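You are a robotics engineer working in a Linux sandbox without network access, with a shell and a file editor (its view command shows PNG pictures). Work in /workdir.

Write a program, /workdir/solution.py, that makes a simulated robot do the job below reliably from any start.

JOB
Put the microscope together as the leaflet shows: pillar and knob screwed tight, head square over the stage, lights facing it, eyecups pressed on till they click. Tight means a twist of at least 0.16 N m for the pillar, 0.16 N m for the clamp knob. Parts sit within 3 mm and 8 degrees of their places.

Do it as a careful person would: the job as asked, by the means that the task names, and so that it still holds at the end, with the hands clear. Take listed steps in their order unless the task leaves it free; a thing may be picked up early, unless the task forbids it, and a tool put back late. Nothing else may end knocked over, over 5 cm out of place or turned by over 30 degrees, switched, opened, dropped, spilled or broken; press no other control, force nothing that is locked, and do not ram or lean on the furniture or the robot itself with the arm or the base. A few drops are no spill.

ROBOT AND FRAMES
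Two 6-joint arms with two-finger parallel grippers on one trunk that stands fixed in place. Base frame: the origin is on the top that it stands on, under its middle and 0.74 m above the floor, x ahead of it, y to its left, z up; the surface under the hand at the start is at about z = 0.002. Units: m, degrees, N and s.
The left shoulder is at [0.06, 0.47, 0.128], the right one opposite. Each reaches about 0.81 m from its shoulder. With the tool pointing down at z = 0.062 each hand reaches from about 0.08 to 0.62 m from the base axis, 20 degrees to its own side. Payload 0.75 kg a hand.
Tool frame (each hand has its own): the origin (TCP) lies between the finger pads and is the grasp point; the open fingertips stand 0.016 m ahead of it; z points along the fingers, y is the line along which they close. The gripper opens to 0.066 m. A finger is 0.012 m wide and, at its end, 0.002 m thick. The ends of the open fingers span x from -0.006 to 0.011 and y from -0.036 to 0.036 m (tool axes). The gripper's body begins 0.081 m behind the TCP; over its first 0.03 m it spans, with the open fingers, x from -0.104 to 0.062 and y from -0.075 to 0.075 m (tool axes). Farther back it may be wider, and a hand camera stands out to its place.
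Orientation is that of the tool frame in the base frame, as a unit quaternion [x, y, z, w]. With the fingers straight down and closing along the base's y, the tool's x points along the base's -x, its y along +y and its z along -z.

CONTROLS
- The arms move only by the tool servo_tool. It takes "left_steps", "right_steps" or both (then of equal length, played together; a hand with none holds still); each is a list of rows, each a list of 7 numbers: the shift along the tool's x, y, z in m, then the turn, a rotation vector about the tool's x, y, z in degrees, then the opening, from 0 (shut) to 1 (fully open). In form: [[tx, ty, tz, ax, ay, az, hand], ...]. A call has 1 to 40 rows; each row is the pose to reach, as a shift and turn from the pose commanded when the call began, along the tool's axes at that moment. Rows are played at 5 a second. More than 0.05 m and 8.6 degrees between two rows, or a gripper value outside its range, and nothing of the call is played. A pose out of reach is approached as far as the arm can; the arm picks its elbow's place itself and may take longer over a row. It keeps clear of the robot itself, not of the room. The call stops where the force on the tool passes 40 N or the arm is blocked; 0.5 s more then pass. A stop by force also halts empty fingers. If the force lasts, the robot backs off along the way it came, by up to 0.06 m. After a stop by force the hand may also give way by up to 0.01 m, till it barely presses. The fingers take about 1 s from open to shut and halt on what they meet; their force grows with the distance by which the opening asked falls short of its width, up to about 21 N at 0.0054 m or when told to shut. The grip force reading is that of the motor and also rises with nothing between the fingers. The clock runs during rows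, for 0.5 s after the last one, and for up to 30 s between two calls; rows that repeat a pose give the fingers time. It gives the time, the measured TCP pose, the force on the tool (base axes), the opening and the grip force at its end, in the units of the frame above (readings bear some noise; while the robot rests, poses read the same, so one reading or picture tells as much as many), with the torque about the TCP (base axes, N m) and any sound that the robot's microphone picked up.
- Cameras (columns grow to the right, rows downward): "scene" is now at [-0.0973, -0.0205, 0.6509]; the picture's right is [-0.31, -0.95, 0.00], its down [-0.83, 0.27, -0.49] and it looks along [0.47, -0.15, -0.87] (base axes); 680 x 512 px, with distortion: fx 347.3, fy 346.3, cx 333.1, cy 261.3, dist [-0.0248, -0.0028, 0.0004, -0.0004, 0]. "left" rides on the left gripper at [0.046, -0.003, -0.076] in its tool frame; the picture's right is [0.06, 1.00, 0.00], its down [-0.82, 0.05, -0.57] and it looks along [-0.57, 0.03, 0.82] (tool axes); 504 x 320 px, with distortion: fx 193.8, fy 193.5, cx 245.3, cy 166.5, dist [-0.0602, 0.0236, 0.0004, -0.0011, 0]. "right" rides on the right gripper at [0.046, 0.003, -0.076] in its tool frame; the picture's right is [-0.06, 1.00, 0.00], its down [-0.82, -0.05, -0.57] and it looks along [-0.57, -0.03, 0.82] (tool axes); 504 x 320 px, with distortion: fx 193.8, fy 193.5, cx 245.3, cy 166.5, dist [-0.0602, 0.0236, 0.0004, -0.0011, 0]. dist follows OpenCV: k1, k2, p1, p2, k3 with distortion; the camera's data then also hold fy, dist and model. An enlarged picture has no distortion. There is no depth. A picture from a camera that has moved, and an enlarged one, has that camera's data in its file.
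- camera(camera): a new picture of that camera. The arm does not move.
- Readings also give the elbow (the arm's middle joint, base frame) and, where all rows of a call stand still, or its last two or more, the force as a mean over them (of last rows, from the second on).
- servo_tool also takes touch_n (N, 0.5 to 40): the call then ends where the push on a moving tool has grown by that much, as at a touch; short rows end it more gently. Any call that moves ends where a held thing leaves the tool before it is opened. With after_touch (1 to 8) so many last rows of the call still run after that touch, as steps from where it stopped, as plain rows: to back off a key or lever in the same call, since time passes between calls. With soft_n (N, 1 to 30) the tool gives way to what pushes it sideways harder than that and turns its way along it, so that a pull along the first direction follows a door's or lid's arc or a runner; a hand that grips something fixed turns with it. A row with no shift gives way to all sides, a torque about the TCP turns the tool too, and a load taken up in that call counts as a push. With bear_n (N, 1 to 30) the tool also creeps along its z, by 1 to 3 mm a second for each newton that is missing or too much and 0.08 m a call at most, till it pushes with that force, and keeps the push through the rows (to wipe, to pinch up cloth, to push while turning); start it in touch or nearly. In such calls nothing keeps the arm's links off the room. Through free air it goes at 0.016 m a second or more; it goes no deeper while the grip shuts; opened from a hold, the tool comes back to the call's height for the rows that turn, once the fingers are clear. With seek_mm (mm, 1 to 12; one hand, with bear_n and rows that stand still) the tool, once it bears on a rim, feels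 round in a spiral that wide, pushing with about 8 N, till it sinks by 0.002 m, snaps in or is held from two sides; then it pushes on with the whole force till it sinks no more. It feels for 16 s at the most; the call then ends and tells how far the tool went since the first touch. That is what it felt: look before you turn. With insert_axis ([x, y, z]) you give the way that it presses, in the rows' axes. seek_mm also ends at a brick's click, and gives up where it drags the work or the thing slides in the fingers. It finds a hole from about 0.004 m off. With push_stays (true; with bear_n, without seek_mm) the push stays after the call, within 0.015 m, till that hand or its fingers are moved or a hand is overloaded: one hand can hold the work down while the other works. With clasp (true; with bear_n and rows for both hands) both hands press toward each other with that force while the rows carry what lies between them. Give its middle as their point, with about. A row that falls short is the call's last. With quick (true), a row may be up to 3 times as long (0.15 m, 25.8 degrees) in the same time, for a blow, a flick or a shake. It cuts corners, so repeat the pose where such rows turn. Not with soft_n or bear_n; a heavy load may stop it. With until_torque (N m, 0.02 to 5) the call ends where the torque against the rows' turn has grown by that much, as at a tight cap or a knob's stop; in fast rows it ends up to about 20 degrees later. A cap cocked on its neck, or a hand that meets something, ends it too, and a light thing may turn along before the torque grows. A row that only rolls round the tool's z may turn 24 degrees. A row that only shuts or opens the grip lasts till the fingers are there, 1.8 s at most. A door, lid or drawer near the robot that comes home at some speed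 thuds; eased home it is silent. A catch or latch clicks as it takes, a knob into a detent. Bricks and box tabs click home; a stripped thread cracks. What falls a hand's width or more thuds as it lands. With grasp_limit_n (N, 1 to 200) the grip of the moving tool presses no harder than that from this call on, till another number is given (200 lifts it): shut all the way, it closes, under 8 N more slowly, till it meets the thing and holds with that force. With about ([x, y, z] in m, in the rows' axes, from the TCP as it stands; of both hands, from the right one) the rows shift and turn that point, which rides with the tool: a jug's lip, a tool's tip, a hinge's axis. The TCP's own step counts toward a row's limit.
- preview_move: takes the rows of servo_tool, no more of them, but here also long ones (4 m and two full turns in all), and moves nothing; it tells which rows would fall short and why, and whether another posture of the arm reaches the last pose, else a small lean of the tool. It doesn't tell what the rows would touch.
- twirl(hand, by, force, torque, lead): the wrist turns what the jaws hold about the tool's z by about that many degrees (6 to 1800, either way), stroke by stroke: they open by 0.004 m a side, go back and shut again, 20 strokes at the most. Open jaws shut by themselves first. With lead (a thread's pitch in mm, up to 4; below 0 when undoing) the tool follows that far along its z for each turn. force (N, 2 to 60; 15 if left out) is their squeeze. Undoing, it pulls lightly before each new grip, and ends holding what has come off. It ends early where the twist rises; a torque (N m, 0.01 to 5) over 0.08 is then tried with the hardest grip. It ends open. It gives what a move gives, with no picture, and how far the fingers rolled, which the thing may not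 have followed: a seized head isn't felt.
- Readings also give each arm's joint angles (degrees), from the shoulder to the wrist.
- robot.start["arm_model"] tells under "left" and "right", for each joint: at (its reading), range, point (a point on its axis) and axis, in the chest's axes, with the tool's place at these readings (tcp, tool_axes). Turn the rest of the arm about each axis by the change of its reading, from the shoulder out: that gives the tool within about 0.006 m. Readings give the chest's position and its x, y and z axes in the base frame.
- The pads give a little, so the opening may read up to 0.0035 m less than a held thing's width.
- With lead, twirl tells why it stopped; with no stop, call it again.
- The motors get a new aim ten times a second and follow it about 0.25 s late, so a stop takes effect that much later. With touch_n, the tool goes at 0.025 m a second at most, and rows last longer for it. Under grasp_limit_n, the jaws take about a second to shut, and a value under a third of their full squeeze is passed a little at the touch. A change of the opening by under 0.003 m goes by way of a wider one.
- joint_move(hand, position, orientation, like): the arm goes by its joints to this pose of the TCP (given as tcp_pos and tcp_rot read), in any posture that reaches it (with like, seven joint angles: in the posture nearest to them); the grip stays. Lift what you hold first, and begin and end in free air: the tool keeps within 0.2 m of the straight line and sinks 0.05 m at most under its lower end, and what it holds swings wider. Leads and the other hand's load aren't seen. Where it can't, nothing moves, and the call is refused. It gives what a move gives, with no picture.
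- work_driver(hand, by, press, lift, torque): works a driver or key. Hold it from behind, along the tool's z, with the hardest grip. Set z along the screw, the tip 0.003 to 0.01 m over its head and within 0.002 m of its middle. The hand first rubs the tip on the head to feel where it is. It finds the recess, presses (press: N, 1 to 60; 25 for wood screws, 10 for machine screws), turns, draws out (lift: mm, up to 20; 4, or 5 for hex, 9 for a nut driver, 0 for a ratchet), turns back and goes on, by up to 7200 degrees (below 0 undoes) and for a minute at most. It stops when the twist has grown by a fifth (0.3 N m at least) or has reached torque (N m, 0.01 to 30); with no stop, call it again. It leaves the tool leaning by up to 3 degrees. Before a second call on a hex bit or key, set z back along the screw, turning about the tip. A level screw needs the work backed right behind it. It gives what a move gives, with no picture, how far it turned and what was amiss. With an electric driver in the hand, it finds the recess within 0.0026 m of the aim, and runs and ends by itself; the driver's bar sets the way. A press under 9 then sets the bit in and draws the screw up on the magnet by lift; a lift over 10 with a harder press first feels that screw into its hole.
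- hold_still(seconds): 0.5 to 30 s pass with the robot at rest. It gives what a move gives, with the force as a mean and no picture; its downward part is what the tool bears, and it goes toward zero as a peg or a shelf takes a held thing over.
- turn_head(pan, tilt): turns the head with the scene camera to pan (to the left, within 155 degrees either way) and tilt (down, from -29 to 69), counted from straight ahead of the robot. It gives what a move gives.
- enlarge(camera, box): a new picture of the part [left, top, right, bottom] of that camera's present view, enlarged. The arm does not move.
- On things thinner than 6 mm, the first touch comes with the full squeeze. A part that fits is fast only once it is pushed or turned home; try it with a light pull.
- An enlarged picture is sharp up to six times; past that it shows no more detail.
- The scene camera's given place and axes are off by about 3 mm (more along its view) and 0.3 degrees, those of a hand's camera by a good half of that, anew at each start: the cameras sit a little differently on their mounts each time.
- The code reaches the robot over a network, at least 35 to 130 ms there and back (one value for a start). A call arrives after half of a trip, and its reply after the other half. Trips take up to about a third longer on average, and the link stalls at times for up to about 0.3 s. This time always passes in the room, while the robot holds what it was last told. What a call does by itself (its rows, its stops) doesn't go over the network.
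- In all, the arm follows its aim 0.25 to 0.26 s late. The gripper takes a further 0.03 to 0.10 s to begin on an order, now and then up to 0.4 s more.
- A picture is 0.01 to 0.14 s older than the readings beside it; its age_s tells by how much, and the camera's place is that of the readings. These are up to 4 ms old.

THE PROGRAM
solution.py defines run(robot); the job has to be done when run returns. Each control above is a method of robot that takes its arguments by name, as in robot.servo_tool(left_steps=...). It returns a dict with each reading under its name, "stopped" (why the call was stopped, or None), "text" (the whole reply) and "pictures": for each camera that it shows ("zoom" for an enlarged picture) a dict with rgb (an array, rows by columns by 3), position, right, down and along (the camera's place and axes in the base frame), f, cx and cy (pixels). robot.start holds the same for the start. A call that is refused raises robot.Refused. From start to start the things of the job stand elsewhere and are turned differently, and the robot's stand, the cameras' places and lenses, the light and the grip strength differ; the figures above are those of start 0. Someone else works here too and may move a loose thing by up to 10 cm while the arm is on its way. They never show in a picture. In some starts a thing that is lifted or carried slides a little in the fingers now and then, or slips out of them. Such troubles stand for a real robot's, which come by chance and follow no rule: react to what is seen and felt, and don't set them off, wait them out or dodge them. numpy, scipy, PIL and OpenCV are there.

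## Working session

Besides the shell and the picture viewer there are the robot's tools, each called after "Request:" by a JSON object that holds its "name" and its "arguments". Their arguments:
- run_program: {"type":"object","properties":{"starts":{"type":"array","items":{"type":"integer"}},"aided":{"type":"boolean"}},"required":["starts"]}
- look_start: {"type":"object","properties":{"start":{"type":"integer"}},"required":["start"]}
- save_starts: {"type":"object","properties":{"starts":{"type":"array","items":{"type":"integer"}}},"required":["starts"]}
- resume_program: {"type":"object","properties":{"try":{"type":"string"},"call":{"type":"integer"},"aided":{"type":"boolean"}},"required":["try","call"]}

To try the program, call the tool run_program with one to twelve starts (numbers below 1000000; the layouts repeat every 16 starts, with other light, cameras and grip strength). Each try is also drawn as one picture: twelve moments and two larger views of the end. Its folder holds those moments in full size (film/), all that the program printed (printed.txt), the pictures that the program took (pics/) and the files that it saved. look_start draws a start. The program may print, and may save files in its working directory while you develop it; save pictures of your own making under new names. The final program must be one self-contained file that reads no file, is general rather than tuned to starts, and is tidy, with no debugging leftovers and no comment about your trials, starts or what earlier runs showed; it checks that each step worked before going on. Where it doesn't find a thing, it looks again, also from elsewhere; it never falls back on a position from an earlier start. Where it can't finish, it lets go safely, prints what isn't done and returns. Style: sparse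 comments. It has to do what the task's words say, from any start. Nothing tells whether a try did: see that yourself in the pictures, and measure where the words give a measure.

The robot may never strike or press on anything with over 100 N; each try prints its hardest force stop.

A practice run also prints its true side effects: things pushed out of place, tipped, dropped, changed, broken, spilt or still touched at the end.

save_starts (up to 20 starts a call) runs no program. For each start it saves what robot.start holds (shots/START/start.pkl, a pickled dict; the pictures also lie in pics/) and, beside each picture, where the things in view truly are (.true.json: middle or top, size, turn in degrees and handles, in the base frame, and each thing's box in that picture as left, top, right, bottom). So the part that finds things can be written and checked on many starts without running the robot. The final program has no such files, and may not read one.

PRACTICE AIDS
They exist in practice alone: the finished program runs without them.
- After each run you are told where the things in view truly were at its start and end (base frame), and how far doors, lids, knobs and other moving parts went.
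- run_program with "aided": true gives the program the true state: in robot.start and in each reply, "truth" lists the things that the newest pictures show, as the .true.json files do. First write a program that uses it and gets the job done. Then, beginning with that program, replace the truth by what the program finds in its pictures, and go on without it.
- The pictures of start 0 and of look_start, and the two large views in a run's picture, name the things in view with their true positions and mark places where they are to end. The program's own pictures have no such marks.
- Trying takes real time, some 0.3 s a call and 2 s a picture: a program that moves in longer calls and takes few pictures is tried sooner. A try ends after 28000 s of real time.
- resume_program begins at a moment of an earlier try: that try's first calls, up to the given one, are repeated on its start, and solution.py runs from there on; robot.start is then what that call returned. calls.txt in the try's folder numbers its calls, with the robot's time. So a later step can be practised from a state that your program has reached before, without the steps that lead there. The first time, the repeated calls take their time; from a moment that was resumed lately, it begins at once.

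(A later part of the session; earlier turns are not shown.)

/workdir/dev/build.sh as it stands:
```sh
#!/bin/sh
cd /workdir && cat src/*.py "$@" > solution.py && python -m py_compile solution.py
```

```bash
cd /workdir; dev/build.sh; cat src/h_plan.py src/j_hands.py
```

```text
# ---------------------------------------------------------------- planning

TABLE, TIP, STEEPEST = 0.002, 16.0, 62
FINGER_DOTS = [np.vstack([p[p[:, 2] > -0.02], q[q[:, 2] <= -0.02]]) for p, q in ((m.skin, m.dots(6 * MM)) for m in FINGERS)]
PALM_DOTS = PALM.dots(11 * MM)
ROBOT_DOTS = np.vstack([MAST.dots(6 * MM)] + [FOOT.dots(6 * MM) + p * (1, 1, 0) for p in SHOULDER.values()])
KEPT_CLEAR = np.array([(2, s * 34, -11, 108) for s in (1, -1)] + [(-3, s * 32, -80, 136) for s in (1, -1)] + [(-96, 0, -105, 108)]) * MM
MAST_ZONES = [(vec(0.004, 0, 0), EZ, 0.042, 0.0415), (vec(0.004, 0, 0.1), unit(vec(-0.37, 0, 1)), 0.5, 0.072)]

# Where each part may be pinched: the point (mm), the width there, the way across, how far the tips may pass the point, and a cost.
PINCHES = {
    'plate': [((0, 0, 6), 59.6, EY, (3.0,), 0)],
    'light': [((0, 0, z), 15.6, EX, (7.0, 4.5, 2.5), cost) for z, cost in ((23, 0), (27, 0.15), (19, 0.3))]
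    + [((0, 0, 45), 5.6, EX, (4.5, 2.5), 3), ((0, 0, 4), 9.5, EX, (4.5, 2.5), 3.5)],
    'pillar': [((0, 0, 83), 30, EY, (13.0,), 0), ((0, 0, 62), 30, EY, (10.0, 7.0), 0.15)],
    'bracket': [((0, 74, 30), 31.6, EX, (10.0,), 0), ((0, 60, 22), 42.4, EZ, (10.0,), 3)]
    + [((x, 47.3, 23.6), 27.6, EY, (4.0,), 3) for x in (-25, 25)],
    'knob': [((0, 0, 17.5), 33.2, EY, (10.0,), 0), ((0, 0, 17.5), 33.2, EY, (4.0,), 3), ((0, 0, 6), 19.8, EY, (4.5,), 3)],
    'head': [((0, 0, 66), 55, EY, (6.5,), 0), ((0, 0, 30), 48.6, EX, (8.0,), 3), ((0, 0, 22), 48.6, EX, (8.0,), 4)]
    + [((x, 0, 93), 29.8, EX, (8.0,), 3) for x in (-TUBE, TUBE)],
    'eyepiece': [((0, 0, 27), 29.4, EY, (6.0,), 0), ((0, 0, 9), 22.7, EY, (5.0,), 3)],
    'eyecup': [((0, 0, 14), 38, EY, (8.0,), 0), ((0, 0, 5), 34, EY, (5.0,), 3)],
}
SCREWED = ('pillar', 'knob')
MAKESHIFT = 3


class Grasp:
    def __init__(self, mesh, point, width, closing, lean, depth, cost, play):
        self.point, self.closing, self.lean, self.depth, self.cost = vec(*point), closing, lean, depth, cost
        self.width, self.opening = width * MM, min(width * MM + play, WIDEST)
        self.tool = self.frame(closing)
        x, _, z = apply(inv(self.tool), mesh.points).T
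        self.standoff = max(0.04, 0.03 - z[np.abs(x) < 0.022].min(initial=0))

    def frame(self, closing):
        R = tool_axes(rot(closing, self.lean) @ (EX if abs(closing[2]) == 1 else -EZ), closing)
        return pose(R, (self.point - R @ (0.3, 0, TIP - self.depth)) * MM)

    def tool_at(self, part):
        """The tool's pose for the part as it now lies, with the fingertips clear of what it lies on."""
        closing = self.closing
        if part.kind in ROUND + ('light',) and abs(part.T[2, 2]) < 0.9:
            across = unit(np.cross(part.T[2, :3], EZ))
            closing = across * np.sign(across @ closing)
        T = part.T @ self.frame(closing)
        short = max(lowest(part), 0) + 1.5 * MM - apply(T, finger_dots(self.opening))[:, 2].min()
        return backed(T, max(short, 0) / -T[2, 2])


def grasps(part, cramped=False):
    """The ways to hold a part as it lies; the cramped ones open less and take it anywhere."""
    def closings(way):
        if part.kind == 'light':
            across = unit(np.cross(part.T[2, :3], EZ))
            return [across, -across] if part.T[2, 2] < 0.9 else [level(a) for a in range(0, 360, 45)]
        return [way] if part.kind in ROUND else [way, -way]

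    options = [Grasp(part.mesh, point, width, closing, lean, depth, cost + 0.25 * k + 0.6 * (play < 0.016), play)
               for point, width, way, depths, cost in PINCHES[part.kind] if cramped or cost < MAKESHIFT
               for k, depth in enumerate(depths) for closing in closings(way) for play in (0.016, 0.009)[:1 + cramped]
               for lean in np.arange(-180, 180, 15 if cramped else 7.5)]
    tree = cKDTree(part.mesh.skin)

    def fits(grasp):
        hand = np.vstack([finger_dots(grasp.width + extra) for extra in (0.005, 0.016)] + [PALM_DOTS])
        hand = np.vstack([apply(backed(grasp.tool, d), hand) for d in (0, 0.012, 0.024)])
        hand = hand[np.all((hand > tree.mins - 2 * MM) & (hand < tree.maxes + 2 * MM), 1)]
        return tree.query(hand, distance_upper_bound=2 * MM)[0].min(initial=1) > 1.6 * MM

    downs = [-T[2, :3] for T in twins(part.kind, part.T)[:2]]
    return [g for g in options if min(abs(g.lean) - 30, *(angle(g.tool[:3, 2], down) for down in downs)) < STEEPEST and fits(g)]


def finger_dots(width):
    return np.vstack([dots + sign * EY * width / 2 for dots, sign in zip(FINGER_DOTS, (1, -1))])


def twins(kind, T):
    """The poses in which a part looks just the same."""
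    if kind not in ROUND:
        return [T, T @ pose(rot(EZ, 180))] if kind == 'head' else [T]
    if abs(T[2, 2]) > 0.9:
        return [T @ pose(rot(EZ, a)) for a in range(0, 360, 15)]
    return [T @ pose(rot(EZ, heading(T[2, :3]) + a)) for a in (0, 180)]


def backed(T, distance):
    return T @ shift(0, 0, -distance)


def raised(T, height):
    return shift(0, 0, height) @ T


class Room:
    """Tells how far a hand and its load stay from everything else."""

    def __init__(self, bodies, walls, watcher, shunned=()):
        self.watcher, self.shunned = watcher, shunned
        dots = np.vstack([walls, ROBOT_DOTS] + [apply(b.T, b.mesh.skin) for b in bodies])
        self.tree, roof = cKDTree(dots, 32, balanced_tree=False), np.full((256, 256), -1.0)
        np.maximum.at(roof, self.cells(dots), dots[:, 2])
        self.roofs = {k: cv2.dilate(roof, np.ones((2 * k + 1,) * 2)) for k in (2, 3, 9, 16)}

    @staticmethod
    def cells(points):
        return tuple((points[:, :2].T * 100 + 128).astype(int))

    def free(self, points, cm=3):
        """The least distance from the points to anything, up to so many cm."""
        most = cm / 100
        points = points[points[:, 2] < self.roofs[cm][self.cells(points)] + most]
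        for some in points[::12], points:
            most = self.tree.query(some, distance_upper_bound=most)[0].min(initial=most)
        return most

    def around(self, arm, q, widths, floor=TABLE):
        """The clearance of the fingers, and of the rest of the arm."""
        T, places, _ = chain(arm.side, q + arm.error[:6])
        T = moved(T, arm.error[6:])
        fingers, palm = apply(T, np.vstack([finger_dots(w) for w in widths])), apply(T, PALM_DOTS)
        forearm = self.free(np.linspace(places[2], places[3], 10), 9) - 0.05
        return (self.free(fingers, 2) if fingers[:, 2].min() > floor + 1.4 * MM else 0.0,
                min(self.free(palm, 3) - 0.004, palm[:, 2].min() - TABLE, forearm))

    def clearance(self, arm, q):
        """The least clearance of the arm and of what it holds."""
        T, load = arm.true(q), [apply(arm.held.local, arm.held.mesh.skin[::3])] if arm.held else []
        points = apply(T, np.vstack(load + [[0, arm.width / 2, TIP * MM]]))
        return min(*self.around(arm, q, (max(arm.opening, arm.width),)), self.free(points), points[:, 2].min() - TABLE,
                   off_body(arm.side, T) + 0.006)


def off_body(side, T):
    """How far the gripper stays outside the zones that the robot keeps clear round the arm's foot and the mast."""
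    p = KEPT_CLEAR[:, :3] @ np.swapaxes(T[..., :3, :3], -1, -2) + T[..., None, :3, 3]
    gaps = [np.linalg.norm(np.maximum(np.abs(p - SHOULDER[side] * (1, 1, 0)) - (0.024, 0.022, 0.036), 0), axis=-1)]
    for foot, way, length, slack in MAST_ZONES:
        along = np.clip((p - foot) @ way, 0, length)
        gaps.append(np.linalg.norm(p - foot - along[..., None] * way, axis=-1) + slack)
    return np.min(np.min(gaps, 0) - KEPT_CLEAR[:, 3], -1)


def posture_costs(arm, grasp, poses):
    """How awkward it is for the arm to hold a part in these poses."""
    T = poses @ grasp.tool
    tilt = np.degrees(np.arccos(np.clip(-T[..., 2, 2], -1, 1)))
    if tilt.min() > STEEPEST:
        return tilt + np.inf
    stances = np.array([T, backed(T, grasp.standoff), raised(T, 0.045)])
    q, clear = arm.reach(stances, 6), off_body(arm.side, stances).min(0)
    cost = (tilt / 40) ** 2 + 0.3 * (q[0, ..., 3] / 90) ** 2 + 0.3 * (q[0, ..., 5] / 150) ** 4
    cost += 3 * ramp(q[..., 4].min(0), 35, 10) + 3 * ramp(q[..., 2].min(0), 40, 15) + 6 * ramp(clear, 0.025, -0.005) ** 2
    return np.where((tilt < STEEPEST) & (clear > -0.005) & (np.ptp(q, axis=0).max(-1) < 45), cost, np.inf)


class Site:
    """The poses that a part may have at one end of a move, and what it costs an arm to hold it there."""

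    def __init__(self, room, part, poses):
        self.room, self.poses = room, np.array(poses)
        self.floor, self.bounds, self.costs = max(lowest(Body(part.mesh, poses[0])), 0), {}, {}

    def postures(self, arm, grasp):
        if (arm, grasp) not in self.bounds:
            self.bounds[arm, grasp] = posture_costs(arm, grasp, self.poses)
        return self.bounds[arm, grasp]

    def crowding(self, arm, grasp, T):
        stances = [(T, (grasp.opening, (grasp.opening + grasp.width) / 2, grasp.width))]
        stances += [(way(T, d), (grasp.opening,)) for way, far in ((backed, grasp.standoff), (raised, 0.035)) for d in (0.015, far)]
        fingers = rest = np.inf
        for P, widths in stances:
            q = arm.joints(P)
            fingers, rest = np.minimum((fingers, rest), (0, 0) if q is None else self.room.around(arm, q, widths, self.floor))
            if fingers < 1.8 * MM or rest < 6 * MM:
                return np.inf
        sights = apply(T, np.array([[x, y, 0.012] for x in (-0.012, 0.012) for y in (-0.012, 0.012)]))
        hidden = np.mean(cast([Body(PALM, T)], self.room.watcher, unit(sights - self.room.watcher))[3] >= 0)
        failed = sum(norm(d[:3]) < 0.02 and norm(d[3:]) < 0.5 for d in (gap(T, P) for P in self.room.shunned))
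        return 3 * ramp(fingers, 8 * MM, 1 * MM) ** 2 + 3 * ramp(rest, 22 * MM, 5 * MM) ** 2 + 0.8 * hidden + 2.5 * failed

    def best(self, arm, grasp):
        """The least cost, and the part's pose for it."""
        if (arm, grasp) not in self.costs:
            bounds, best = self.postures(arm, grasp), (np.inf, None)
            for k in np.argsort(bounds):
                if bounds[k] >= best[0] - 0.1:
                    break
                best = min(best, (bounds[k] + self.crowding(arm, grasp, self.poses[k] @ grasp.tool), self.poses[k]), key=lambda b: b[0])
            self.costs[arm, grasp] = best
        return self.costs[arm, grasp]


class Anywhere:
    """The site of a part that is in the hand already, or that has no further goal."""

    def postures(self, arm, grasp):
        return np.zeros(1)

    def best(self, arm, grasp):
        return 0.0, None


class Move:
    def __init__(self, cost=np.inf, arm=None, grasp=None, start=None, end=None):
        self.cost, self.arm, self.grasp, self.start, self.end = cost, arm, grasp, start, end


def best_move(start, end, holds, limit=np.inf):
    """The cheapest of the holds (an arm and a grasp each) for taking a part from one site to the other."""
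    best = Move(limit)
    holds = [hold for hold in holds if start.postures(*hold).min() < limit]
    bounds = [hold[1].cost + start.postures(*hold).min() + end.postures(*hold).min() for hold in holds]
    for k in np.argsort(bounds):
        if bounds[k] >= best.cost - 0.1:
            break
        arm, grasp = holds[k]
        first, A = start.best(arm, grasp)
        if grasp.cost + first + end.postures(arm, grasp).min() < best.cost:
            second, B = end.best(arm, grasp)
            best = min(best, Move(grasp.cost + first + second, arm, grasp, A, B), key=lambda m: m.cost)
    return best if best.arm else Move()


def best_detour(room, part, start, end, stops, holds_in, holds_out, limit=30):
    """The cost of the cheapest way by one of the stops (a cost and its poses each), and the move to that stop."""
    if not stops:
        return np.inf, Move()
    poses = np.array([T for _, twin in stops for T in twin])
    firsts = np.cumsum([0] + [len(twin) for _, twin in stops[:-1]])
    bounds, usable = np.array([cost for cost, _ in stops]), []
    for site, holds in (start, holds_in), (end, holds_out):
        bound = np.full(len(stops), np.inf)
        usable.append([])
        for arm, grasp in sorted(holds, key=lambda hold: hold[1].cost + site.postures(*hold).min()):
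            if site.postures(arm, grasp).min() < limit:
                here = grasp.cost + np.minimum.reduceat(posture_costs(arm, grasp, poses), firsts)
                if np.any(here + site.postures(arm, grasp).min() < np.minimum(bound + 1, limit)) and site.best(arm, grasp)[0] < limit:
                    bound = np.minimum(bound, here + site.best(arm, grasp)[0])
                    usable[-1].append((arm, grasp))
        bounds = bounds + bound
    best = (limit, Move())
    for k in np.argsort(bounds)[:60]:
        if bounds[k] >= best[0] - 0.5:
            break
        stop, left = Site(room, part, stops[k][1]), best[0] - stops[k][0]
        onward = best_move(stop, end, usable[1], left).cost
        first = best_move(start, stop, usable[0], left - onward)
        if first.arm:
            best = (stops[k][0] + first.cost + onward, first)
    return best if best[1].arm else (np.inf, Move())


def lying_sides(part, up):
    """What may point up when the part is put on its side, the nearest to this direction first."""
    if part.kind != 'light':
        return sorted([EX, -EX], key=lambda side: angle(side, up))
    ups = [unit(up * (1, 1, 0) + 1e-9) * np.cos(a) + EZ * np.sin(a) for a in np.radians(np.arange(-25, 26))]
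    return [min(ups, key=lambda u: part.mesh.middle * EZ @ u - (part.mesh.points @ u).min())]


def escape(room, arm):
    """Joint stations that lead out of a tight spot, upward and toward an easy posture."""
    stations, chance = [arm.q], np.random.default_rng(0)
    merit = lambda q: room.clearance(arm, q) + 0.15 * min(arm.true(q)[2, 3], 0.3) - 0.0004 * norm(q[1:5] - (0, 90, 0, 80))
    for _ in range(20):
        steps = stations[-1] + chance.normal(size=(30, 6)) * (0.7, 0.7, 0.7, 1.5, 1.5, 1)
        stations.append(max(np.clip(steps, LIMITS[:, 0] + 2, LIMITS[:, 1] - 2), key=merit))
    return stations


def route(room, arm, T):
    """Joint stations from where the arm is to a pose, lifted as far as it takes to pass everything; None if there is no way."""
    end, best = arm.joints(T), (0.4, None)
    if end is None:
        raise Trouble(f'the {arm.side} arm does not reach')

    def above(P, height, drawn):
        Q = raised(P, max(height - P[2, 3], 0))
        inward = unit((SHOULDER[arm.side] - P[:3, 3]) * (1, 1, 0))
        for pull in np.arange(drawn, 0.2, 0.02):
            q = arm.joints(shift(inward * pull) @ Q)
            if q is not None and q[2] > 22 or pull == 0 and height <= P[2, 3]:
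                return q
        return None

    ends = [(arm.T, room.clearance(arm, arm.q)), (T, max(room.clearance(arm, end), 0))]
    heights = np.r_[0, np.arange(min(arm.T[2, 3], T[2, 3]) + 0.03, 0.45, 0.035)]
    for (first, last), height in itertools.product(((0, 0), (0.05, 0), (0, 0.05), (-0.04, -0.04)), heights):
        stations = [arm.q, above(arm.T, height, first), above(T, height, last), end]
        if any(q is None for q in stations) or max(np.abs(stations[k] - stations[k + 1]).max() for k in (0, 2)) > 100:
            continue
        share = 1.0
        for q in arm.paced(stations, 0.02):
            place = arm.true(q)[:3, 3]
            need = min([0.018] + [min(clear, 0.7 * clear) + 0.2 * norm(place - P[:3, 3]) for P, clear in ends])
            share = min(share, 1 + (room.clearance(arm, q) - need) / max(need, 0.002))
            if share < best[0]:
                break
        if share >= 1:
            return stations
        best = max(best, (share, stations), key=lambda b: b[0])
    return best[1]


# ---------------------------------------------------------------- picking and placing

LEAN = {'pillar': 0, 'knob': 0, 'eyecup': 16, 'eyepiece': 23, 'head': 16, 'bracket': 16}
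DETOUR, DRAG = 2.0, 0.05


class Misjudged(Exception):
    pass


def distance(a, b):
    return cKDTree(apply(a.T, a.mesh.skin)).query(apply(b.T, b.mesh.skin[::3]))[0].min()


class Handler(Bench):
    def stops(self, part, room, side=None, room_wanted=1):
        """Poses in which the part may be put down for a while, upright or with that side up, each with a cost."""
        up = EZ if side is None else side
        span = np.linalg.norm(apply(resting(part.kind, up), part.mesh.points)[:, :2], axis=1).max()
        places, bare = self.spots
        free = np.array([room.free(np.array([p + EZ * z for z in (0.01, 0.04, 0.08)]), 16) for p in places])
        costs = room_wanted * ramp(free - span, 0.02 + 0.03 * room_wanted, 0.01) + 1.5 * ramp(bare - span, 0.012, -0.005)
        chosen = []
        for k in np.argsort(costs):
            if bare[k] > 0.6 * span and free[k] > span + 0.012 and all(norm(places[k] - places[j]) > 0.035 for j in chosen):
                chosen.append(k)
        yaws = [0] if part.kind in ROUND and side is None else range(0, 360, 30)
        return [(costs[k], twins(part.kind, resting(part.kind, up, yaw, places[k], TABLE))) for k in chosen[:40] for yaw in yaws]

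    def holds(self, part, cramped=False):
        """The holds (an arm and a grasp each) for a part as it lies, and those of them that serve to fit it."""
        holds = [(arm, grasp) for grasp in grasps(part, cramped) for arm in self.arms.values()]
        return holds, [(arm, grasp) for arm, grasp in holds if abs(grasp.lean) <= LEAN.get(part.kind, 180) and grasp.cost < MAKESHIFT]

    def plan(self, part, goals, without=()):
        """The cost of taking the part to one of the goals, the first move of that, and whether it is the only one."""
        room = self.room(part, *without)
        perches = [T @ pose(rot(EZ, a)) for T in goals for a in (90, 180, 270) if part.kind == 'light']
        start, end = Site(room, part, twins(part.kind, part.T)), Site(room, part, [raised(T, 2 * MM) for T in goals])
        holds, last = self.holds(part)
        direct = best_move(start, end, last)
        plans = [(direct.cost, direct, True)]
        if direct.cost > DETOUR + 0.5 and best_move(start, Anywhere(), holds).arm:
            ways = [(self.stops(part, room, lying_sides(part, part.T[2, :3])[0] if perches else None), last)] if not perches or part.T[2, 2] < 0.9 else []
            if perches:
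                ways.append(([(1.0, [raised(T, 2 * MM)]) for T in perches], self.holds(Body(part.mesh, goals[0], kind=part.kind))[1]))
            for stops, onward in ways:
                limit = min(30, *(plan[0] - DETOUR for plan in plans))
                cost, move = best_detour(room, part, start, end, stops, holds, onward, limit)
                plans.append((cost + DETOUR, move, False))
        return min(plans, key=lambda plan: plan[0])

    def aside(self, part, cramped=False, hold=None):
        """A move that puts the part down in the open: upright, or so that it can be stood up from there, or else as it is."""
        room, (holds, last) = self.room(part), self.holds(part, cramped)
        start, up = Site(room, part, twins(part.kind, part.T)), part.T[2, :3]
        if hold:
            start, up, holds = Anywhere(), -hold[1].tool[:3, 2], [hold]
        elif not best_move(start, Anywhere(), holds).arm:
            return Move()
        sides = lying_sides(part, up) if part.kind == 'light' else [None] + lying_sides(part, up) * int(up[2] < 0.9)
        for side in sides + [up] * int(part.kind != 'light' or up[2] < 0.9):
            stops = [(cost, poses) for cost, poses in self.stops(part, room, side, 3) if hold or norm(poses[0][:2, 3] - part.T[:2, 3]) > 0.07]
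            onward = last if side is None else self.holds(Body(part.mesh, resting(part.kind, side), kind=part.kind), True)[0]
            onward = [(arm, grasp) for arm, grasp in onward if arm.side == 'right' and abs(grasp.lean) <= 60]
            move = best_detour(room, part, start, Anywhere(), stops, holds, holds if side is up else onward)[1]
            if move.arm:
                return move
        return Move()

    def resting_on(self, part):
        """The loose parts that would be lifted along with this one."""
        way = cKDTree(np.vstack([apply(raised(part.T, h), part.mesh.skin) for h in (0.005, 0.01, 0.02, 0.035)]))
        return [p for p in self.loose() if p is not part and way.query(apply(p.T, p.mesh.skin), distance_upper_bound=0.01)[0].min() < 1.8 * MM]

    def graspable(self, part, cramped, without):
        site = Site(self.room(part, *without), part, twins(part.kind, part.T))
        return best_move(site, Anywhere(), self.holds(part, cramped)[0]).arm

    def in_the_way(self, part, spot, works):
        """The loose parts round a body without which a plan for the part works."""
        near = sorted((p for p in self.loose() if p is not part and distance(p, spot) < 0.14), key=lambda p: distance(p, spot))
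        if near and works(near):
            for group in [[p] for p in near[:4]] + [near[:k] for k in range(2, len(near) + 1)]:
                if works(group):
                    yield from group

    def approach(self, part, move):
        """Goes to the part, looks at it closely, and puts the open fingers round it."""
        arm, grasp = move.arm, move.grasp
        self.take_turn(arm)
        part.T, arm.opening, arm.grasp = move.start, grasp.opening, grasp
        self.intent, earlier = grasp.tool_at(part), self.portrait(part)
        self.carry(arm, backed(self.intent, grasp.standoff))
        self.watch()
        for distance in (grasp.standoff, 0.018):
            arm.settle(backed(grasp.tool_at(part), distance), 2.5)
            self.look(arm, stack_doubts(part) if part.parent else {part: lying_doubt(part) * 2}, corners(part), earlier, 0.5)
            if max(apart(part.kind, part.T, move.start) / 0.012, angle(part.T[2, :3], move.start[2, :3]) / 20) > 1:
                raise Misjudged
        T = grasp.tool_at(part)
        arm.settle(backed(T, 0.018), min(2.5, (grasp.opening - grasp.width) / MM / 4))
        arm.glide(backed(T, 0.006), 0.006)
        arm.settle(backed(T, 0.005), 1.2)
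        arm.glide(T, 0.003, touching=True)

    def pick(self, part, move):
        arm, grasp = move.arm, move.grasp
        self.approach(part, move)
        arm.grip(0)
        if not 0.87 * grasp.width - 0.002 < arm.width < grasp.width + 0.003:
            raise Lost(part, 'was missed')
        part.attach(arm.hand)
        closing = part.local[1, :3] * (1, 1, 0) if part.kind in ROUND + ('light',) else grasp.closing
        point, R = apply(part.local, grasp.point * MM), swing(part.local[:3, :3] @ closing, EY)
        part.local, arm.held = pose(R, point * (1, 0, 1) - R @ point) @ part.local, part

    def lift(self, arm, height):
        """Goes straight up that far, or as far as the arm can."""
        for share in (1, 0.75, 0.5, 0.25):
            if arm.line(arm.T, raised(arm.T, share * height), -3):
                return arm.glide(raised(arm.T, share * height), 0.008, touching=True)

    def hover(self, arm, host, seat, height):
        """Holds the part over its seat on the host, as both cameras see them."""
        part = arm.held
        target = lambda h: raised(host.T @ seat, h) @ inv(part.local)
        self.intent = target(0)
        self.carry(arm, target(height + 0.012))
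        if not host.mesh:
            self.watch()
        for slip, h in ((1, height + 0.012), (0.15, height), (0.1, height)):
            arm.settle(target(h), 2)
            focus = np.vstack([corners(part), apply(host.T @ seat, part.mesh.points[::5])])
            self.look(arm, {part: held_doubt(arm, slip)} | stack_doubts(host), focus)
            q, d = arm.joints(target(4 * MM), 0), gap(arm.T, target(h))
            fingers, rest = (0, 0) if q is None else self.room(part).around(arm, q, (arm.grasp.opening, arm.width), TABLE - 1.5 * MM)
            if fingers < 0.9 * MM or rest < 3 * MM:
                raise Trouble(f'the {part.kind} sits badly in the fingers')
            if (h == height or not host.mesh) and norm(d[:2]) < 3 * MM and np.degrees(norm(d[3:])) < 2.5:
                break

    def lower(self, arm, host, seat, entry, rest=0.0, newtons=5):
        """Lets the part down past the rim at the entry height; gives the height at which it came to rest."""
        part = arm.held
        target = lambda h: raised(host.T @ seat, h) @ inv(part.local)
        height = lambda: part.T[2, 3] - (host.T @ seat)[2, 3]
        arm.glide(target(entry + 0.005), 0.006)
        arm.settle(target(entry + 0.004), 0.9 if host.mesh else 2, part.local[:3, 3])
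        goal = entry + 0.004
        while goal > rest and (goal > entry or height() < goal + 2.5 * MM):
            goal = max(goal - 0.008, rest - 0.001)
            arm.glide(target(goal), 0.003, touching=True)
        arm.touch_down(newtons)
        return height()

    def let_go(self, arm, parent=None):
        part, arm.held = arm.held, None
        part.attach(parent)
        arm.relax()
        arm.grip(arm.grasp.opening)
        self.back_off(arm)

    def back_off(self, arm):
        room = self.room()
        for share in (1, 0.75, 0.5, 0.25):
            T = backed(arm.T, share * arm.grasp.standoff)
            line = arm.line(arm.T, T, -3)
            if line and room.around(arm, line[-1], (0,))[1] >= min(room.around(arm, arm.q, (0,))[1], 2 * MM):
                return arm.glide(T, 0.012)

    def set_down(self, arm, T):
        part, table = arm.held, Body()
        try:
            self.hover(arm, table, T, 0.01)
            if self.lower(arm, table, T, 0.002, newtons=2) > 0.008:
                raise Trouble(f'something is under the {part.kind}')
        except Lost as lost:
            if lost.part is not part:
                raise
            arm.touch_down(2)
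        self.let_go(arm)
        part.T = shift((part.middle - apply(T, part.mesh.middle)) * (1, 1, 0)) @ T
        self.inspected = [p for p in self.inspected if p is not part]
        self.look(arm, {part: lying_doubt(part)}, corners(part), least=0.6)
        self.inspected.append(part)

    def drag(self, part):
        """Slides a part that cannot be pinched into the open, under the shut fingertips."""
        room, top, offers = self.room(part), part.middle + EZ * (apply(part.T, part.mesh.points)[:, 2].max() - part.middle[2]), []
        for arm, way, lean, yaw in itertools.product(self.arms.values(), map(level, range(0, 360, 20)), (0, 15, 30, 45), range(0, 360, 30)):
            T = backed(pose(tool_axes(rot(np.cross(EZ, way), lean) @ -EZ, level(yaw)), top + (0.024 if part.kind == 'plate' else 0.006) * way), TIP * MM)
            stances = np.array([raised(T, 0.002), raised(T, 0.04), raised(shift(DRAG * way) @ T, 0.002)])
            q, outside = arm.reach(stances, 6), off_body(arm.side, stances).min()
            if outside > 0 and np.ptp(q, axis=0).max() < 45:
                ahead = room.free(apply(shift(DRAG * way) @ part.T, part.mesh.skin))
                offers.append((min(outside, ahead, *(min(room.around(arm, at, (0,))) for at in q)) - lean * 1e-5, arm, T, way))
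        clear, arm, T, way = max(offers, key=lambda offer: offer[0], default=(0, None, None, None))
        if clear < 2 * MM:
            raise Lost(part, 'cannot be taken')
        self.take_turn(arm)
        arm.opening, earlier = WIDEST, self.portrait(part)
        self.carry(arm, raised(T, 0.04))
        self.look(arm, {part: lying_doubt(part)}, corners(part), earlier, 0.3)
        T = shift((part.middle - top) * (1, 1, 0)) @ T
        arm.grip(0)
        arm.glide(raised(T, 0.006), 0.008)
        arm.settle(raised(T, 0.005), 1.2)
        arm.press(3)
        arm.press(3, 10, DRAG * way)
        arm.relax()
        self.lift(arm, 0.06)
        part.T = shift(DRAG * way) @ part.T
        self.review()

    def put_aside(self, arm):
        """Puts down what the hand holds, as it holds it now."""
        for drop in (0, 0.008, 0.02):
            grasp = copy(arm.grasp)
            grasp.tool = backed(inv(arm.held.local), drop)
            move = self.aside(arm.held, hold=(arm, grasp))
            if move.arm:
                return self.set_down(arm, raised(move.end, drop))
        raise Trouble(f'there is no place for the {arm.held.kind}')
```

```bash
cd /workdir; cat src/k_job.py
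```

```text
# ---------------------------------------------------------------- the job

TURNS = {'pillar': 3, 'knob': 6}
TWIST = {'pillar': 0.27, 'knob': 0.22}  # N m at which the tightening ends
WRIST = 160
MOST_SETBACKS, MOST_SHUFFLES, MOST_MOVES = 14, 12, 80


def place(x, y, z, yaw=0):
    return pose(rot(EZ, yaw), vec(x, y, z) * MM)


class Seat:
    """Where a part belongs on its host, and the heights over that at which it enters and at which it rests unforced."""

    def __init__(self, kind, below, local, entry, rest=0.0):
        self.kind, self.below, self.local, self.entry, self.rest = kind, below, local, entry * MM, rest * MM
        self.part, self.locked, self.turned = None, False, 0.0

    @property
    def fast(self):
        return self.part is not None and (self.locked or not self.rest)

    @property
    def T(self):
        return (self.below.part or self.below).T @ self.local

    @property
    def ideal(self):
        """The seat's pose when all that is below it stands square."""
        return self.below.ideal @ self.local if self.below else self.part.T

    def miss(self, part, ideal=False):
        """How far the part is off this seat: its shift, and its tilt and turn in degrees."""
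        d = inv(self.ideal if ideal else self.T) @ part.T
        turn = 0 if self.kind in ROUND else wrap(2 * heading(d[:3, 0])) / 2 if self.kind == 'head' else heading(d[:3, 0])
        return d[:3, 3], angle(d[:3, 2], EZ), turn

    def holds(self, part):
        offset, tilt, turn = self.miss(part)
        offset[2] -= np.clip(offset[2], -4 * MM, self.rest)
        if self.kind == 'bracket':
            offset, turn = offset + rot(EZ, turn) @ SLEEVE - SLEEVE, 0
        return norm(offset) < 2.6 * MM and tilt < 6 and abs(turn) < (20 if self.kind == 'light' else 7)

    def askew(self, mm):
        offset, _, turn = self.miss(self.part, ideal=True)
        return abs(offset[0]) > mm * MM or abs(turn) > 2 * mm


def seats_on(base):
    """The leaflet's steps, each a list of seats."""
    ground = Seat('base', None, None, 0)
    ground.part = base
    bracket = Seat('bracket', ground, place(0, STAGE, 115.3), 53)
    head = Seat('head', bracket, place(0, 0, -11.5), 42.3)
    eyepieces = [Seat('eyepiece', head, place(x, 0, 84.2), 18.8) for x in (-TUBE, TUBE)]
    return [[Seat('plate', ground, place(0, STAGE, 18.7), 2.5)],
            [Seat('light', ground, place(x, STAGE, 19.8, yaw), 9) for x, yaw in ((SOCKET, 180), (-SOCKET, 0))],
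            [Seat('pillar', ground, place(0, STUD, 20.7), 10, 4.5)],
            [bracket], [Seat('knob', ground, place(0, STUD, 160), 9, 8)], [head], eyepieces,
            [Seat('eyecup', seat, place(0, 0, 32.8), 6.4, 3) for seat in eyepieces]]


class Job(Handler):
    def __init__(self, robot):
        super().__init__(robot)
        self.steps = seats_on(self.base)
        self.seats = [seat for step in self.steps for seat in step]
        self.head = next(seat for seat in self.seats if seat.kind == 'head')
        self.bracket = self.head.below
        self.intent, self.latest, self.squarings, self.shuffles = None, None, 0, 0

    def guesses(self):
        seats = [s for s in self.seats if not s.part and s.below.part in self.parts]
        swivels = [turned(self.bracket.T, EZ, a, apply(self.bracket.T, SLEEVE)) for a in range(5, 360, 5) if self.bracket.part]
        return super().guesses() + [(s.kind, s.T, 0.15) for s in seats] + [('bracket', T, 0.15) for T in swivels]

    def take_stock(self):
        """Notes which seats are filled."""
        for seat in self.seats:
            if seat.part and (seat.part.parent is None or not seat.below.part):
                seat.part.attach(None)
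                seat.part = None
            if not seat.part and seat.below.part in self.parts:
                for part in self.loose():
                    if part.kind == seat.kind and seat.holds(part) and not seat.part:
                        part.attach(seat.below.part)
                        seat.part = part

    def regrip(self, arm, T, newtons):
        """Lets go of a screwed part, winds the wrist back, and takes hold again at this tool pose."""
        arm.grip(arm.grasp.width + 0.011)
        arm.roll(-WRIST)
        arm.settle(pose(tool_axes(-EZ, arm.T[:3, 1]), T[:3, 3]), 1.3)
        arm.grip(0, newtons)

    def stroke(self, arm, seat, to, stride=23):
        """Turns the part along its thread; tells whether it met resistance."""
        before = arm.q[5]
        stopped = arm.roll(to, stride, until_torque=0.1)
        seat.turned += arm.q[5] - before
        arm.drags += [] if stopped else [arm.torque[2]]
        return stopped

    def catches(self, arm, seat):
        """Starts the thread, and tries it with a light pull."""
        self.stroke(arm, seat, WRIST, 12)
        T = arm.T
        arm.glide(raised(T, 0.004), 0.003, touching=True)
        caught = arm.T[2, 3] < T[2, 3] + 3.3 * MM
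        arm.relax()
        return caught

    def tighten(self, arm, seat):
        """Turns on in small steps till the twist at rest stays high."""
        twists, start = [0, 0], arm.q[5]
        while arm.q[5] < start + 100 or np.mean(twists[-2:]) > 0.08:
            twists.append(arm.twist(4 if np.mean(twists[-2:]) < 0.05 else 1.5 if twists[-1] < 0.35 else 0))
            stalled = len(twists) > 14 and np.mean(twists[-12:]) > 0.2
            if stalled or np.mean(twists[-3:]) > TWIST[seat.kind] and min(twists[-3:]) > 0.17:
                return True
            if len(twists) > 70:
                break
        seat.turned += arm.q[5] - start
        return False

    def screw(self, arm, seat):
        """Runs the part down its thread, stroke by stroke, and tightens it."""
        whole, stopped = 360 * TURNS[seat.kind], False
        grip = seat.T @ shift(0, 0, arm.grasp.tool[2, 3])
        for _ in range(TURNS[seat.kind] + 7):
            left = whole - seat.turned
            near = stopped or -40 < left < 50
            self.regrip(arm, raised(grip, max(left, 0) / whole * seat.rest), 200 if near else 8)
            if near and self.tighten(arm, seat):
                arm.grip(arm.grasp.opening)
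                return True
            stopped = not near and self.stroke(arm, seat, min(WRIST, arm.q[5] + left - 35) if left > 0 else WRIST, 23 if left > 0 else 9)
        return False

    def click(self, arm):
        for newtons in (8, 12, 16):
            if not arm.clicked:
                arm.press(newtons)
        return arm.clicked

    def square(self, arm, seat):
        """Swings the head and the bracket square over the stage, by the seated part in the hand."""
        part, head = arm.held, self.head
        arm.relax()
        for _ in range(3):
            self.look(arm, {part: held_doubt(arm, 0.2)} | stack_doubts(seat.below.part), np.vstack([corners(part), corners(head.part)]))
            if not head.askew(0.8):
                break
            offset, _, turn = head.miss(head.part, ideal=True)
            swivel, stud = wrap(heading(SLEEVE - offset) - 90), apply(head.ideal, SLEEVE)
            arc = [turned(turned(arm.T, EZ, share * (swivel - turn), head.part.T[:3, 3]), EZ, -share * swivel, stud)
                   for share in np.linspace(0, 1, int(abs(swivel) / 6) + 2)[1:]]
            for T in arc[:-1]:
                arm.glide(T, 0.005, touching=True)
            arm.settle(arc[-1], 0.7, part.local[:3, 3])
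            self.bracket.part.T = turned(self.bracket.part.T, EZ, -swivel, stud)

    def insert(self, arm, seat, goal):
        """Puts the held part into its seat, or on its thread."""
        part, host, screwed = arm.held, seat.below.part, seat.kind in SCREWED
        local = inv(host.T) @ goal
        if screwed:
            local = local @ pose(rot(EZ, arm.near(goal @ inv(part.local))[5] + WRIST - 10))
        height = lambda: seat.miss(part)[0][2]
        enough, snug = seat.rest + max(2.5 * MM, (seat.entry - seat.rest) / 2), seat.rest + 0.005
        for attempt in range(3):
            self.hover(arm, host, local, seat.entry + 0.008)
            if screwed and angle(part.local[:3, 2], -EZ) > 4.5 + len(self.shunned):
                raise Trouble(f'the {seat.kind} sits crooked in the fingers')
            arm.clicked, seat.locked, seat.turned = False, False, 0.0
            self.lower(arm, host, local, seat.entry, seat.rest, 3 if screwed else 5)
            if attempt and height() > enough:
                arm.press(6, seek_mm=6)
            for newtons in (6, 12):
                if snug < height() < enough:
                    arm.press(newtons, seek_mm=6)
            down = height() < (enough if attempt == 2 else min(enough, snug))
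            if down and (self.catches(arm, seat) if screwed else not seat.rest or self.click(arm)):
                return
            arm.relax()
            self.lift(arm, seat.entry + 0.012 - height())
        raise Trouble(f'the {seat.kind} does not go in')

    def fasten(self, arm, seat):
        """Screws, presses or swings the part home if it needs that, lets go, and looks whether it sits right."""
        part, seat.part = arm.held, arm.held
        if not seat.fast:
            seat.locked = self.screw(arm, seat) if seat.kind in SCREWED else self.click(arm)
        if seat is self.head or seat.kind == 'eyecup' and self.squarings:
            self.square(arm, seat)
        self.let_go(arm, seat.below.part)
        hanging, height = part.local, seat.miss(part)[0][2]
        subjects = {part: doubt(0.4, 0.4) if seat.locked else doubt(2, 3)} | stack_doubts(seat.below.part)
        part.local = seat.local if seat.locked else raised(hanging, -np.clip(height - seat.rest, 0, None))
        try:
            self.look(arm, subjects, corners(part))
        except Lost:
            part.local = part.local if seat.locked else hanging
            self.look(arm, subjects, corners(part))
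        if not seat.locked and not seat.holds(part):
            part.attach(None)
            raise Trouble(f'the {seat.kind} does not sit right')
        if not seat.fast:
            raise Trouble(f'the {seat.kind} is not fast yet')

    def refasten(self, seat):
        site = Site(self.room(seat.part), seat.part, twins(seat.kind, seat.part.T))
        move = best_move(site, Anywhere(), self.holds(seat.part)[1])
        if not move.arm:
            raise Trouble(f'the {seat.kind} cannot be taken')
        self.pick(seat.part, move)
        move.arm.clicked = False
        self.fasten(move.arm, seat)

    def size_up(self, part):
        if part not in self.inspected and (part.kind in SQUAT + ('light',) or part.T[2, 2] < 0.999 or lowest(part) > 0.012):
            self.inspect(part)

    def swap(self, part, seats):
        """A move that puts the first light into the other socket, if the second one can then be fitted."""
        for taken in (s for s in self.seats if s.kind == part.kind == 'light' and s.part):
            first, before = taken.part, taken.part.T
            first.T = seats[0].T
            works = self.plan(part, [taken.T])[1].arm
            first.T = before
            _, move, direct = self.plan(first, [seats[0].T])
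            if works and direct and move.arm:
                first.attach(None)
                taken.part = None
                return first, move, True
        return None

    def choose(self, seats):
        """The next move toward filling one of these empty seats: a part, its move, and whether that leads to a seat."""
        kind = seats[0].kind
        parts = sorted((p for p in self.loose() if p.kind == kind), key=lambda p: (p is not self.latest, len(self.resting_on(p))))
        for other in self.resting_on(parts[0]):
            self.size_up(other)
            move = self.aside(other)
            if move.arm:
                return other, move, False
        for part in parts:
            self.size_up(part)
            if any(s.holds(part) for s in seats):
                raise Misjudged
            elsewhere = [s for s in seats if norm(s.miss(part)[0]) > 0.01] or seats
            _, move, direct = self.plan(part, [T for s in elsewhere for T in twins(kind, s.T)])
            if move.arm:
                return part, move, direct
        goals = [T for s in seats for T in twins(kind, s.T)]
        for cramped, part in itertools.product((False, True), parts):
            if part is self.latest and not cramped:
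                choice = self.swap(part, seats)
                if choice:
                    return choice
                others = self.in_the_way(part, Body(part.mesh, goals[0]), lambda gone: self.plan(part, goals, gone)[1].arm)
            else:
                others = itertools.chain([part], self.in_the_way(part, part, lambda gone: self.graspable(part, cramped, gone)))
            for other in others:
                move = self.aside(other, cramped)
                if move.arm:
                    return other, move, False
        if self.graspable(parts[0], True, []):
            raise Trouble(f'there is no place to turn the {kind}')
        return parts[0], Move(), False

    def next_move(self):
        """What to do next, as a method and its argument; None when all is done."""
        self.take_stock()
        for arm in self.arms.values():
            if arm.held:
                return self.put_aside, arm
        if self.base in self.missing:
            return self.search, 'base'
        for seats in self.steps:
            for seat in seats:
                if seat.part and not seat.fast:
                    return self.refasten, seat
            if not all(seat.part for seat in seats):
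                return self.fill, [seat for seat in seats if not seat.part]
        if self.head.askew(1.6 + 0.2 * self.squarings) and self.squarings < 4:
            self.squarings += 1
            return self.refasten, self.steps[-1][self.squarings % 2]
        return None

    def fill(self, seats):
        """Makes one move toward filling one of these seats."""
        if not any(p.kind == seats[0].kind for p in self.loose()):
            return self.search(seats[0].kind)
        part, move, direct = self.choose(seats)
        arm, self.shuffles = move.arm, 0 if direct else self.shuffles + 1
        if self.shuffles > MOST_SHUFFLES:
            raise Trouble(f'no way was found to bring the {seats[0].kind} to its place')
        if not arm:
            return self.drag(part)
        self.pick(part, move)
        self.latest = part
        self.lift(arm, max([0.03] + [s.entry + 0.012 for s in self.seats if s.below.part and norm(s.miss(part)[0]) < s.entry + 0.01 and s.kind == part.kind]))
        seat = min(seats, key=lambda s: norm(s.T[:3, 3] - move.end[:3, 3]))
        if norm(seat.T[:3, 3] - move.end[:3, 3]) > 0.005:
            return self.set_down(arm, move.end)
        self.insert(arm, seat, raised(move.end, -2 * MM))
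        if direct:
            return self.fasten(arm, seat)
        self.let_go(arm)
        self.look(arm, {part: doubt(2, 3)}, corners(part))

    def withdraw(self, arm):
        """Gets the hand clear after a setback, leaving a seated part where it is."""
        arm.read(self.robot.hold_still(seconds=0.5))
        part, arm.aim = arm.held, np.clip(arm.aim, arm.q - 4, arm.q + 4)
        seat = next((s for s in self.seats if part and s.part is part), None)
        if seat:
            self.let_go(arm, seat.below.part)
        elif part and arm.opening == 0 and not arm.slipped():
            arm.relax()
            self.lift(arm, 0.065)
        elif arm.grasp:
            if part:
                arm.held = None
                self.forget(part)
                if arm.width > 2 * MM:
                    arm.touch_down(2)
            arm.relax()
            arm.grip(max(arm.opening, arm.grasp.opening))
            if part or self.room().clearance(arm, arm.q) < 0.015:
                self.back_off(arm)

    def recover(self, trouble):
        if self.intent is not None:
            self.shunned.append(self.intent)
        self.intent = None
        for arm in self.arms.values():
            self.withdraw(arm)
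        lost = getattr(trouble, 'part', None)
        kept = [self.base] + [seat.part for seat in self.seats if seat.locked] + [arm.held for arm in self.arms.values()]
        if lost in self.parts and lost not in kept + [p.parent for p in self.parts]:
            self.refuted.append(Body(lost.mesh, lost.T, kind=lost.kind))
            self.forget(lost)
        self.review()

    def assemble(self):
        setbacks, trouble, checked = 0, None, False
        for _ in range(MOST_MOVES):
            try:
                if trouble:
                    self.recover(trouble)
                trouble = None
                move = self.next_move()
                if move:
                    checked = False
                    move[0](move[1])
                elif checked:
                    return
                else:
                    self.review()
                    checked = True
            except Misjudged:
                self.intent = None
            except (Trouble, self.robot.Refused) as error:
                print(f'Setback: {error}.')
                setbacks, trouble = setbacks + 1, error
                if setbacks > MOST_SETBACKS:
                    return

    def leave(self):
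        """Empties the hands and takes them away."""
        for arm in self.arms.values():
            for action in self.withdraw, self.put_aside, self.park:
                try:
                    if arm.held or action == self.park:
                        action(arm)
                except (Trouble, self.robot.Refused) as error:
                    print(f'While leaving: {error}.')


def run(robot):
    job = Job(robot)
    try:
        job.survey()
        job.assemble()
        job.leave()
    except (Trouble, robot.Refused) as error:
        print(f'Could not begin: {error}.')
    undone = [seat.kind for seat in job.seats if not seat.fast]
    print('Not fitted: ' + ', '.join(undone) + '.' if undone else 'The microscope is put together.')
```

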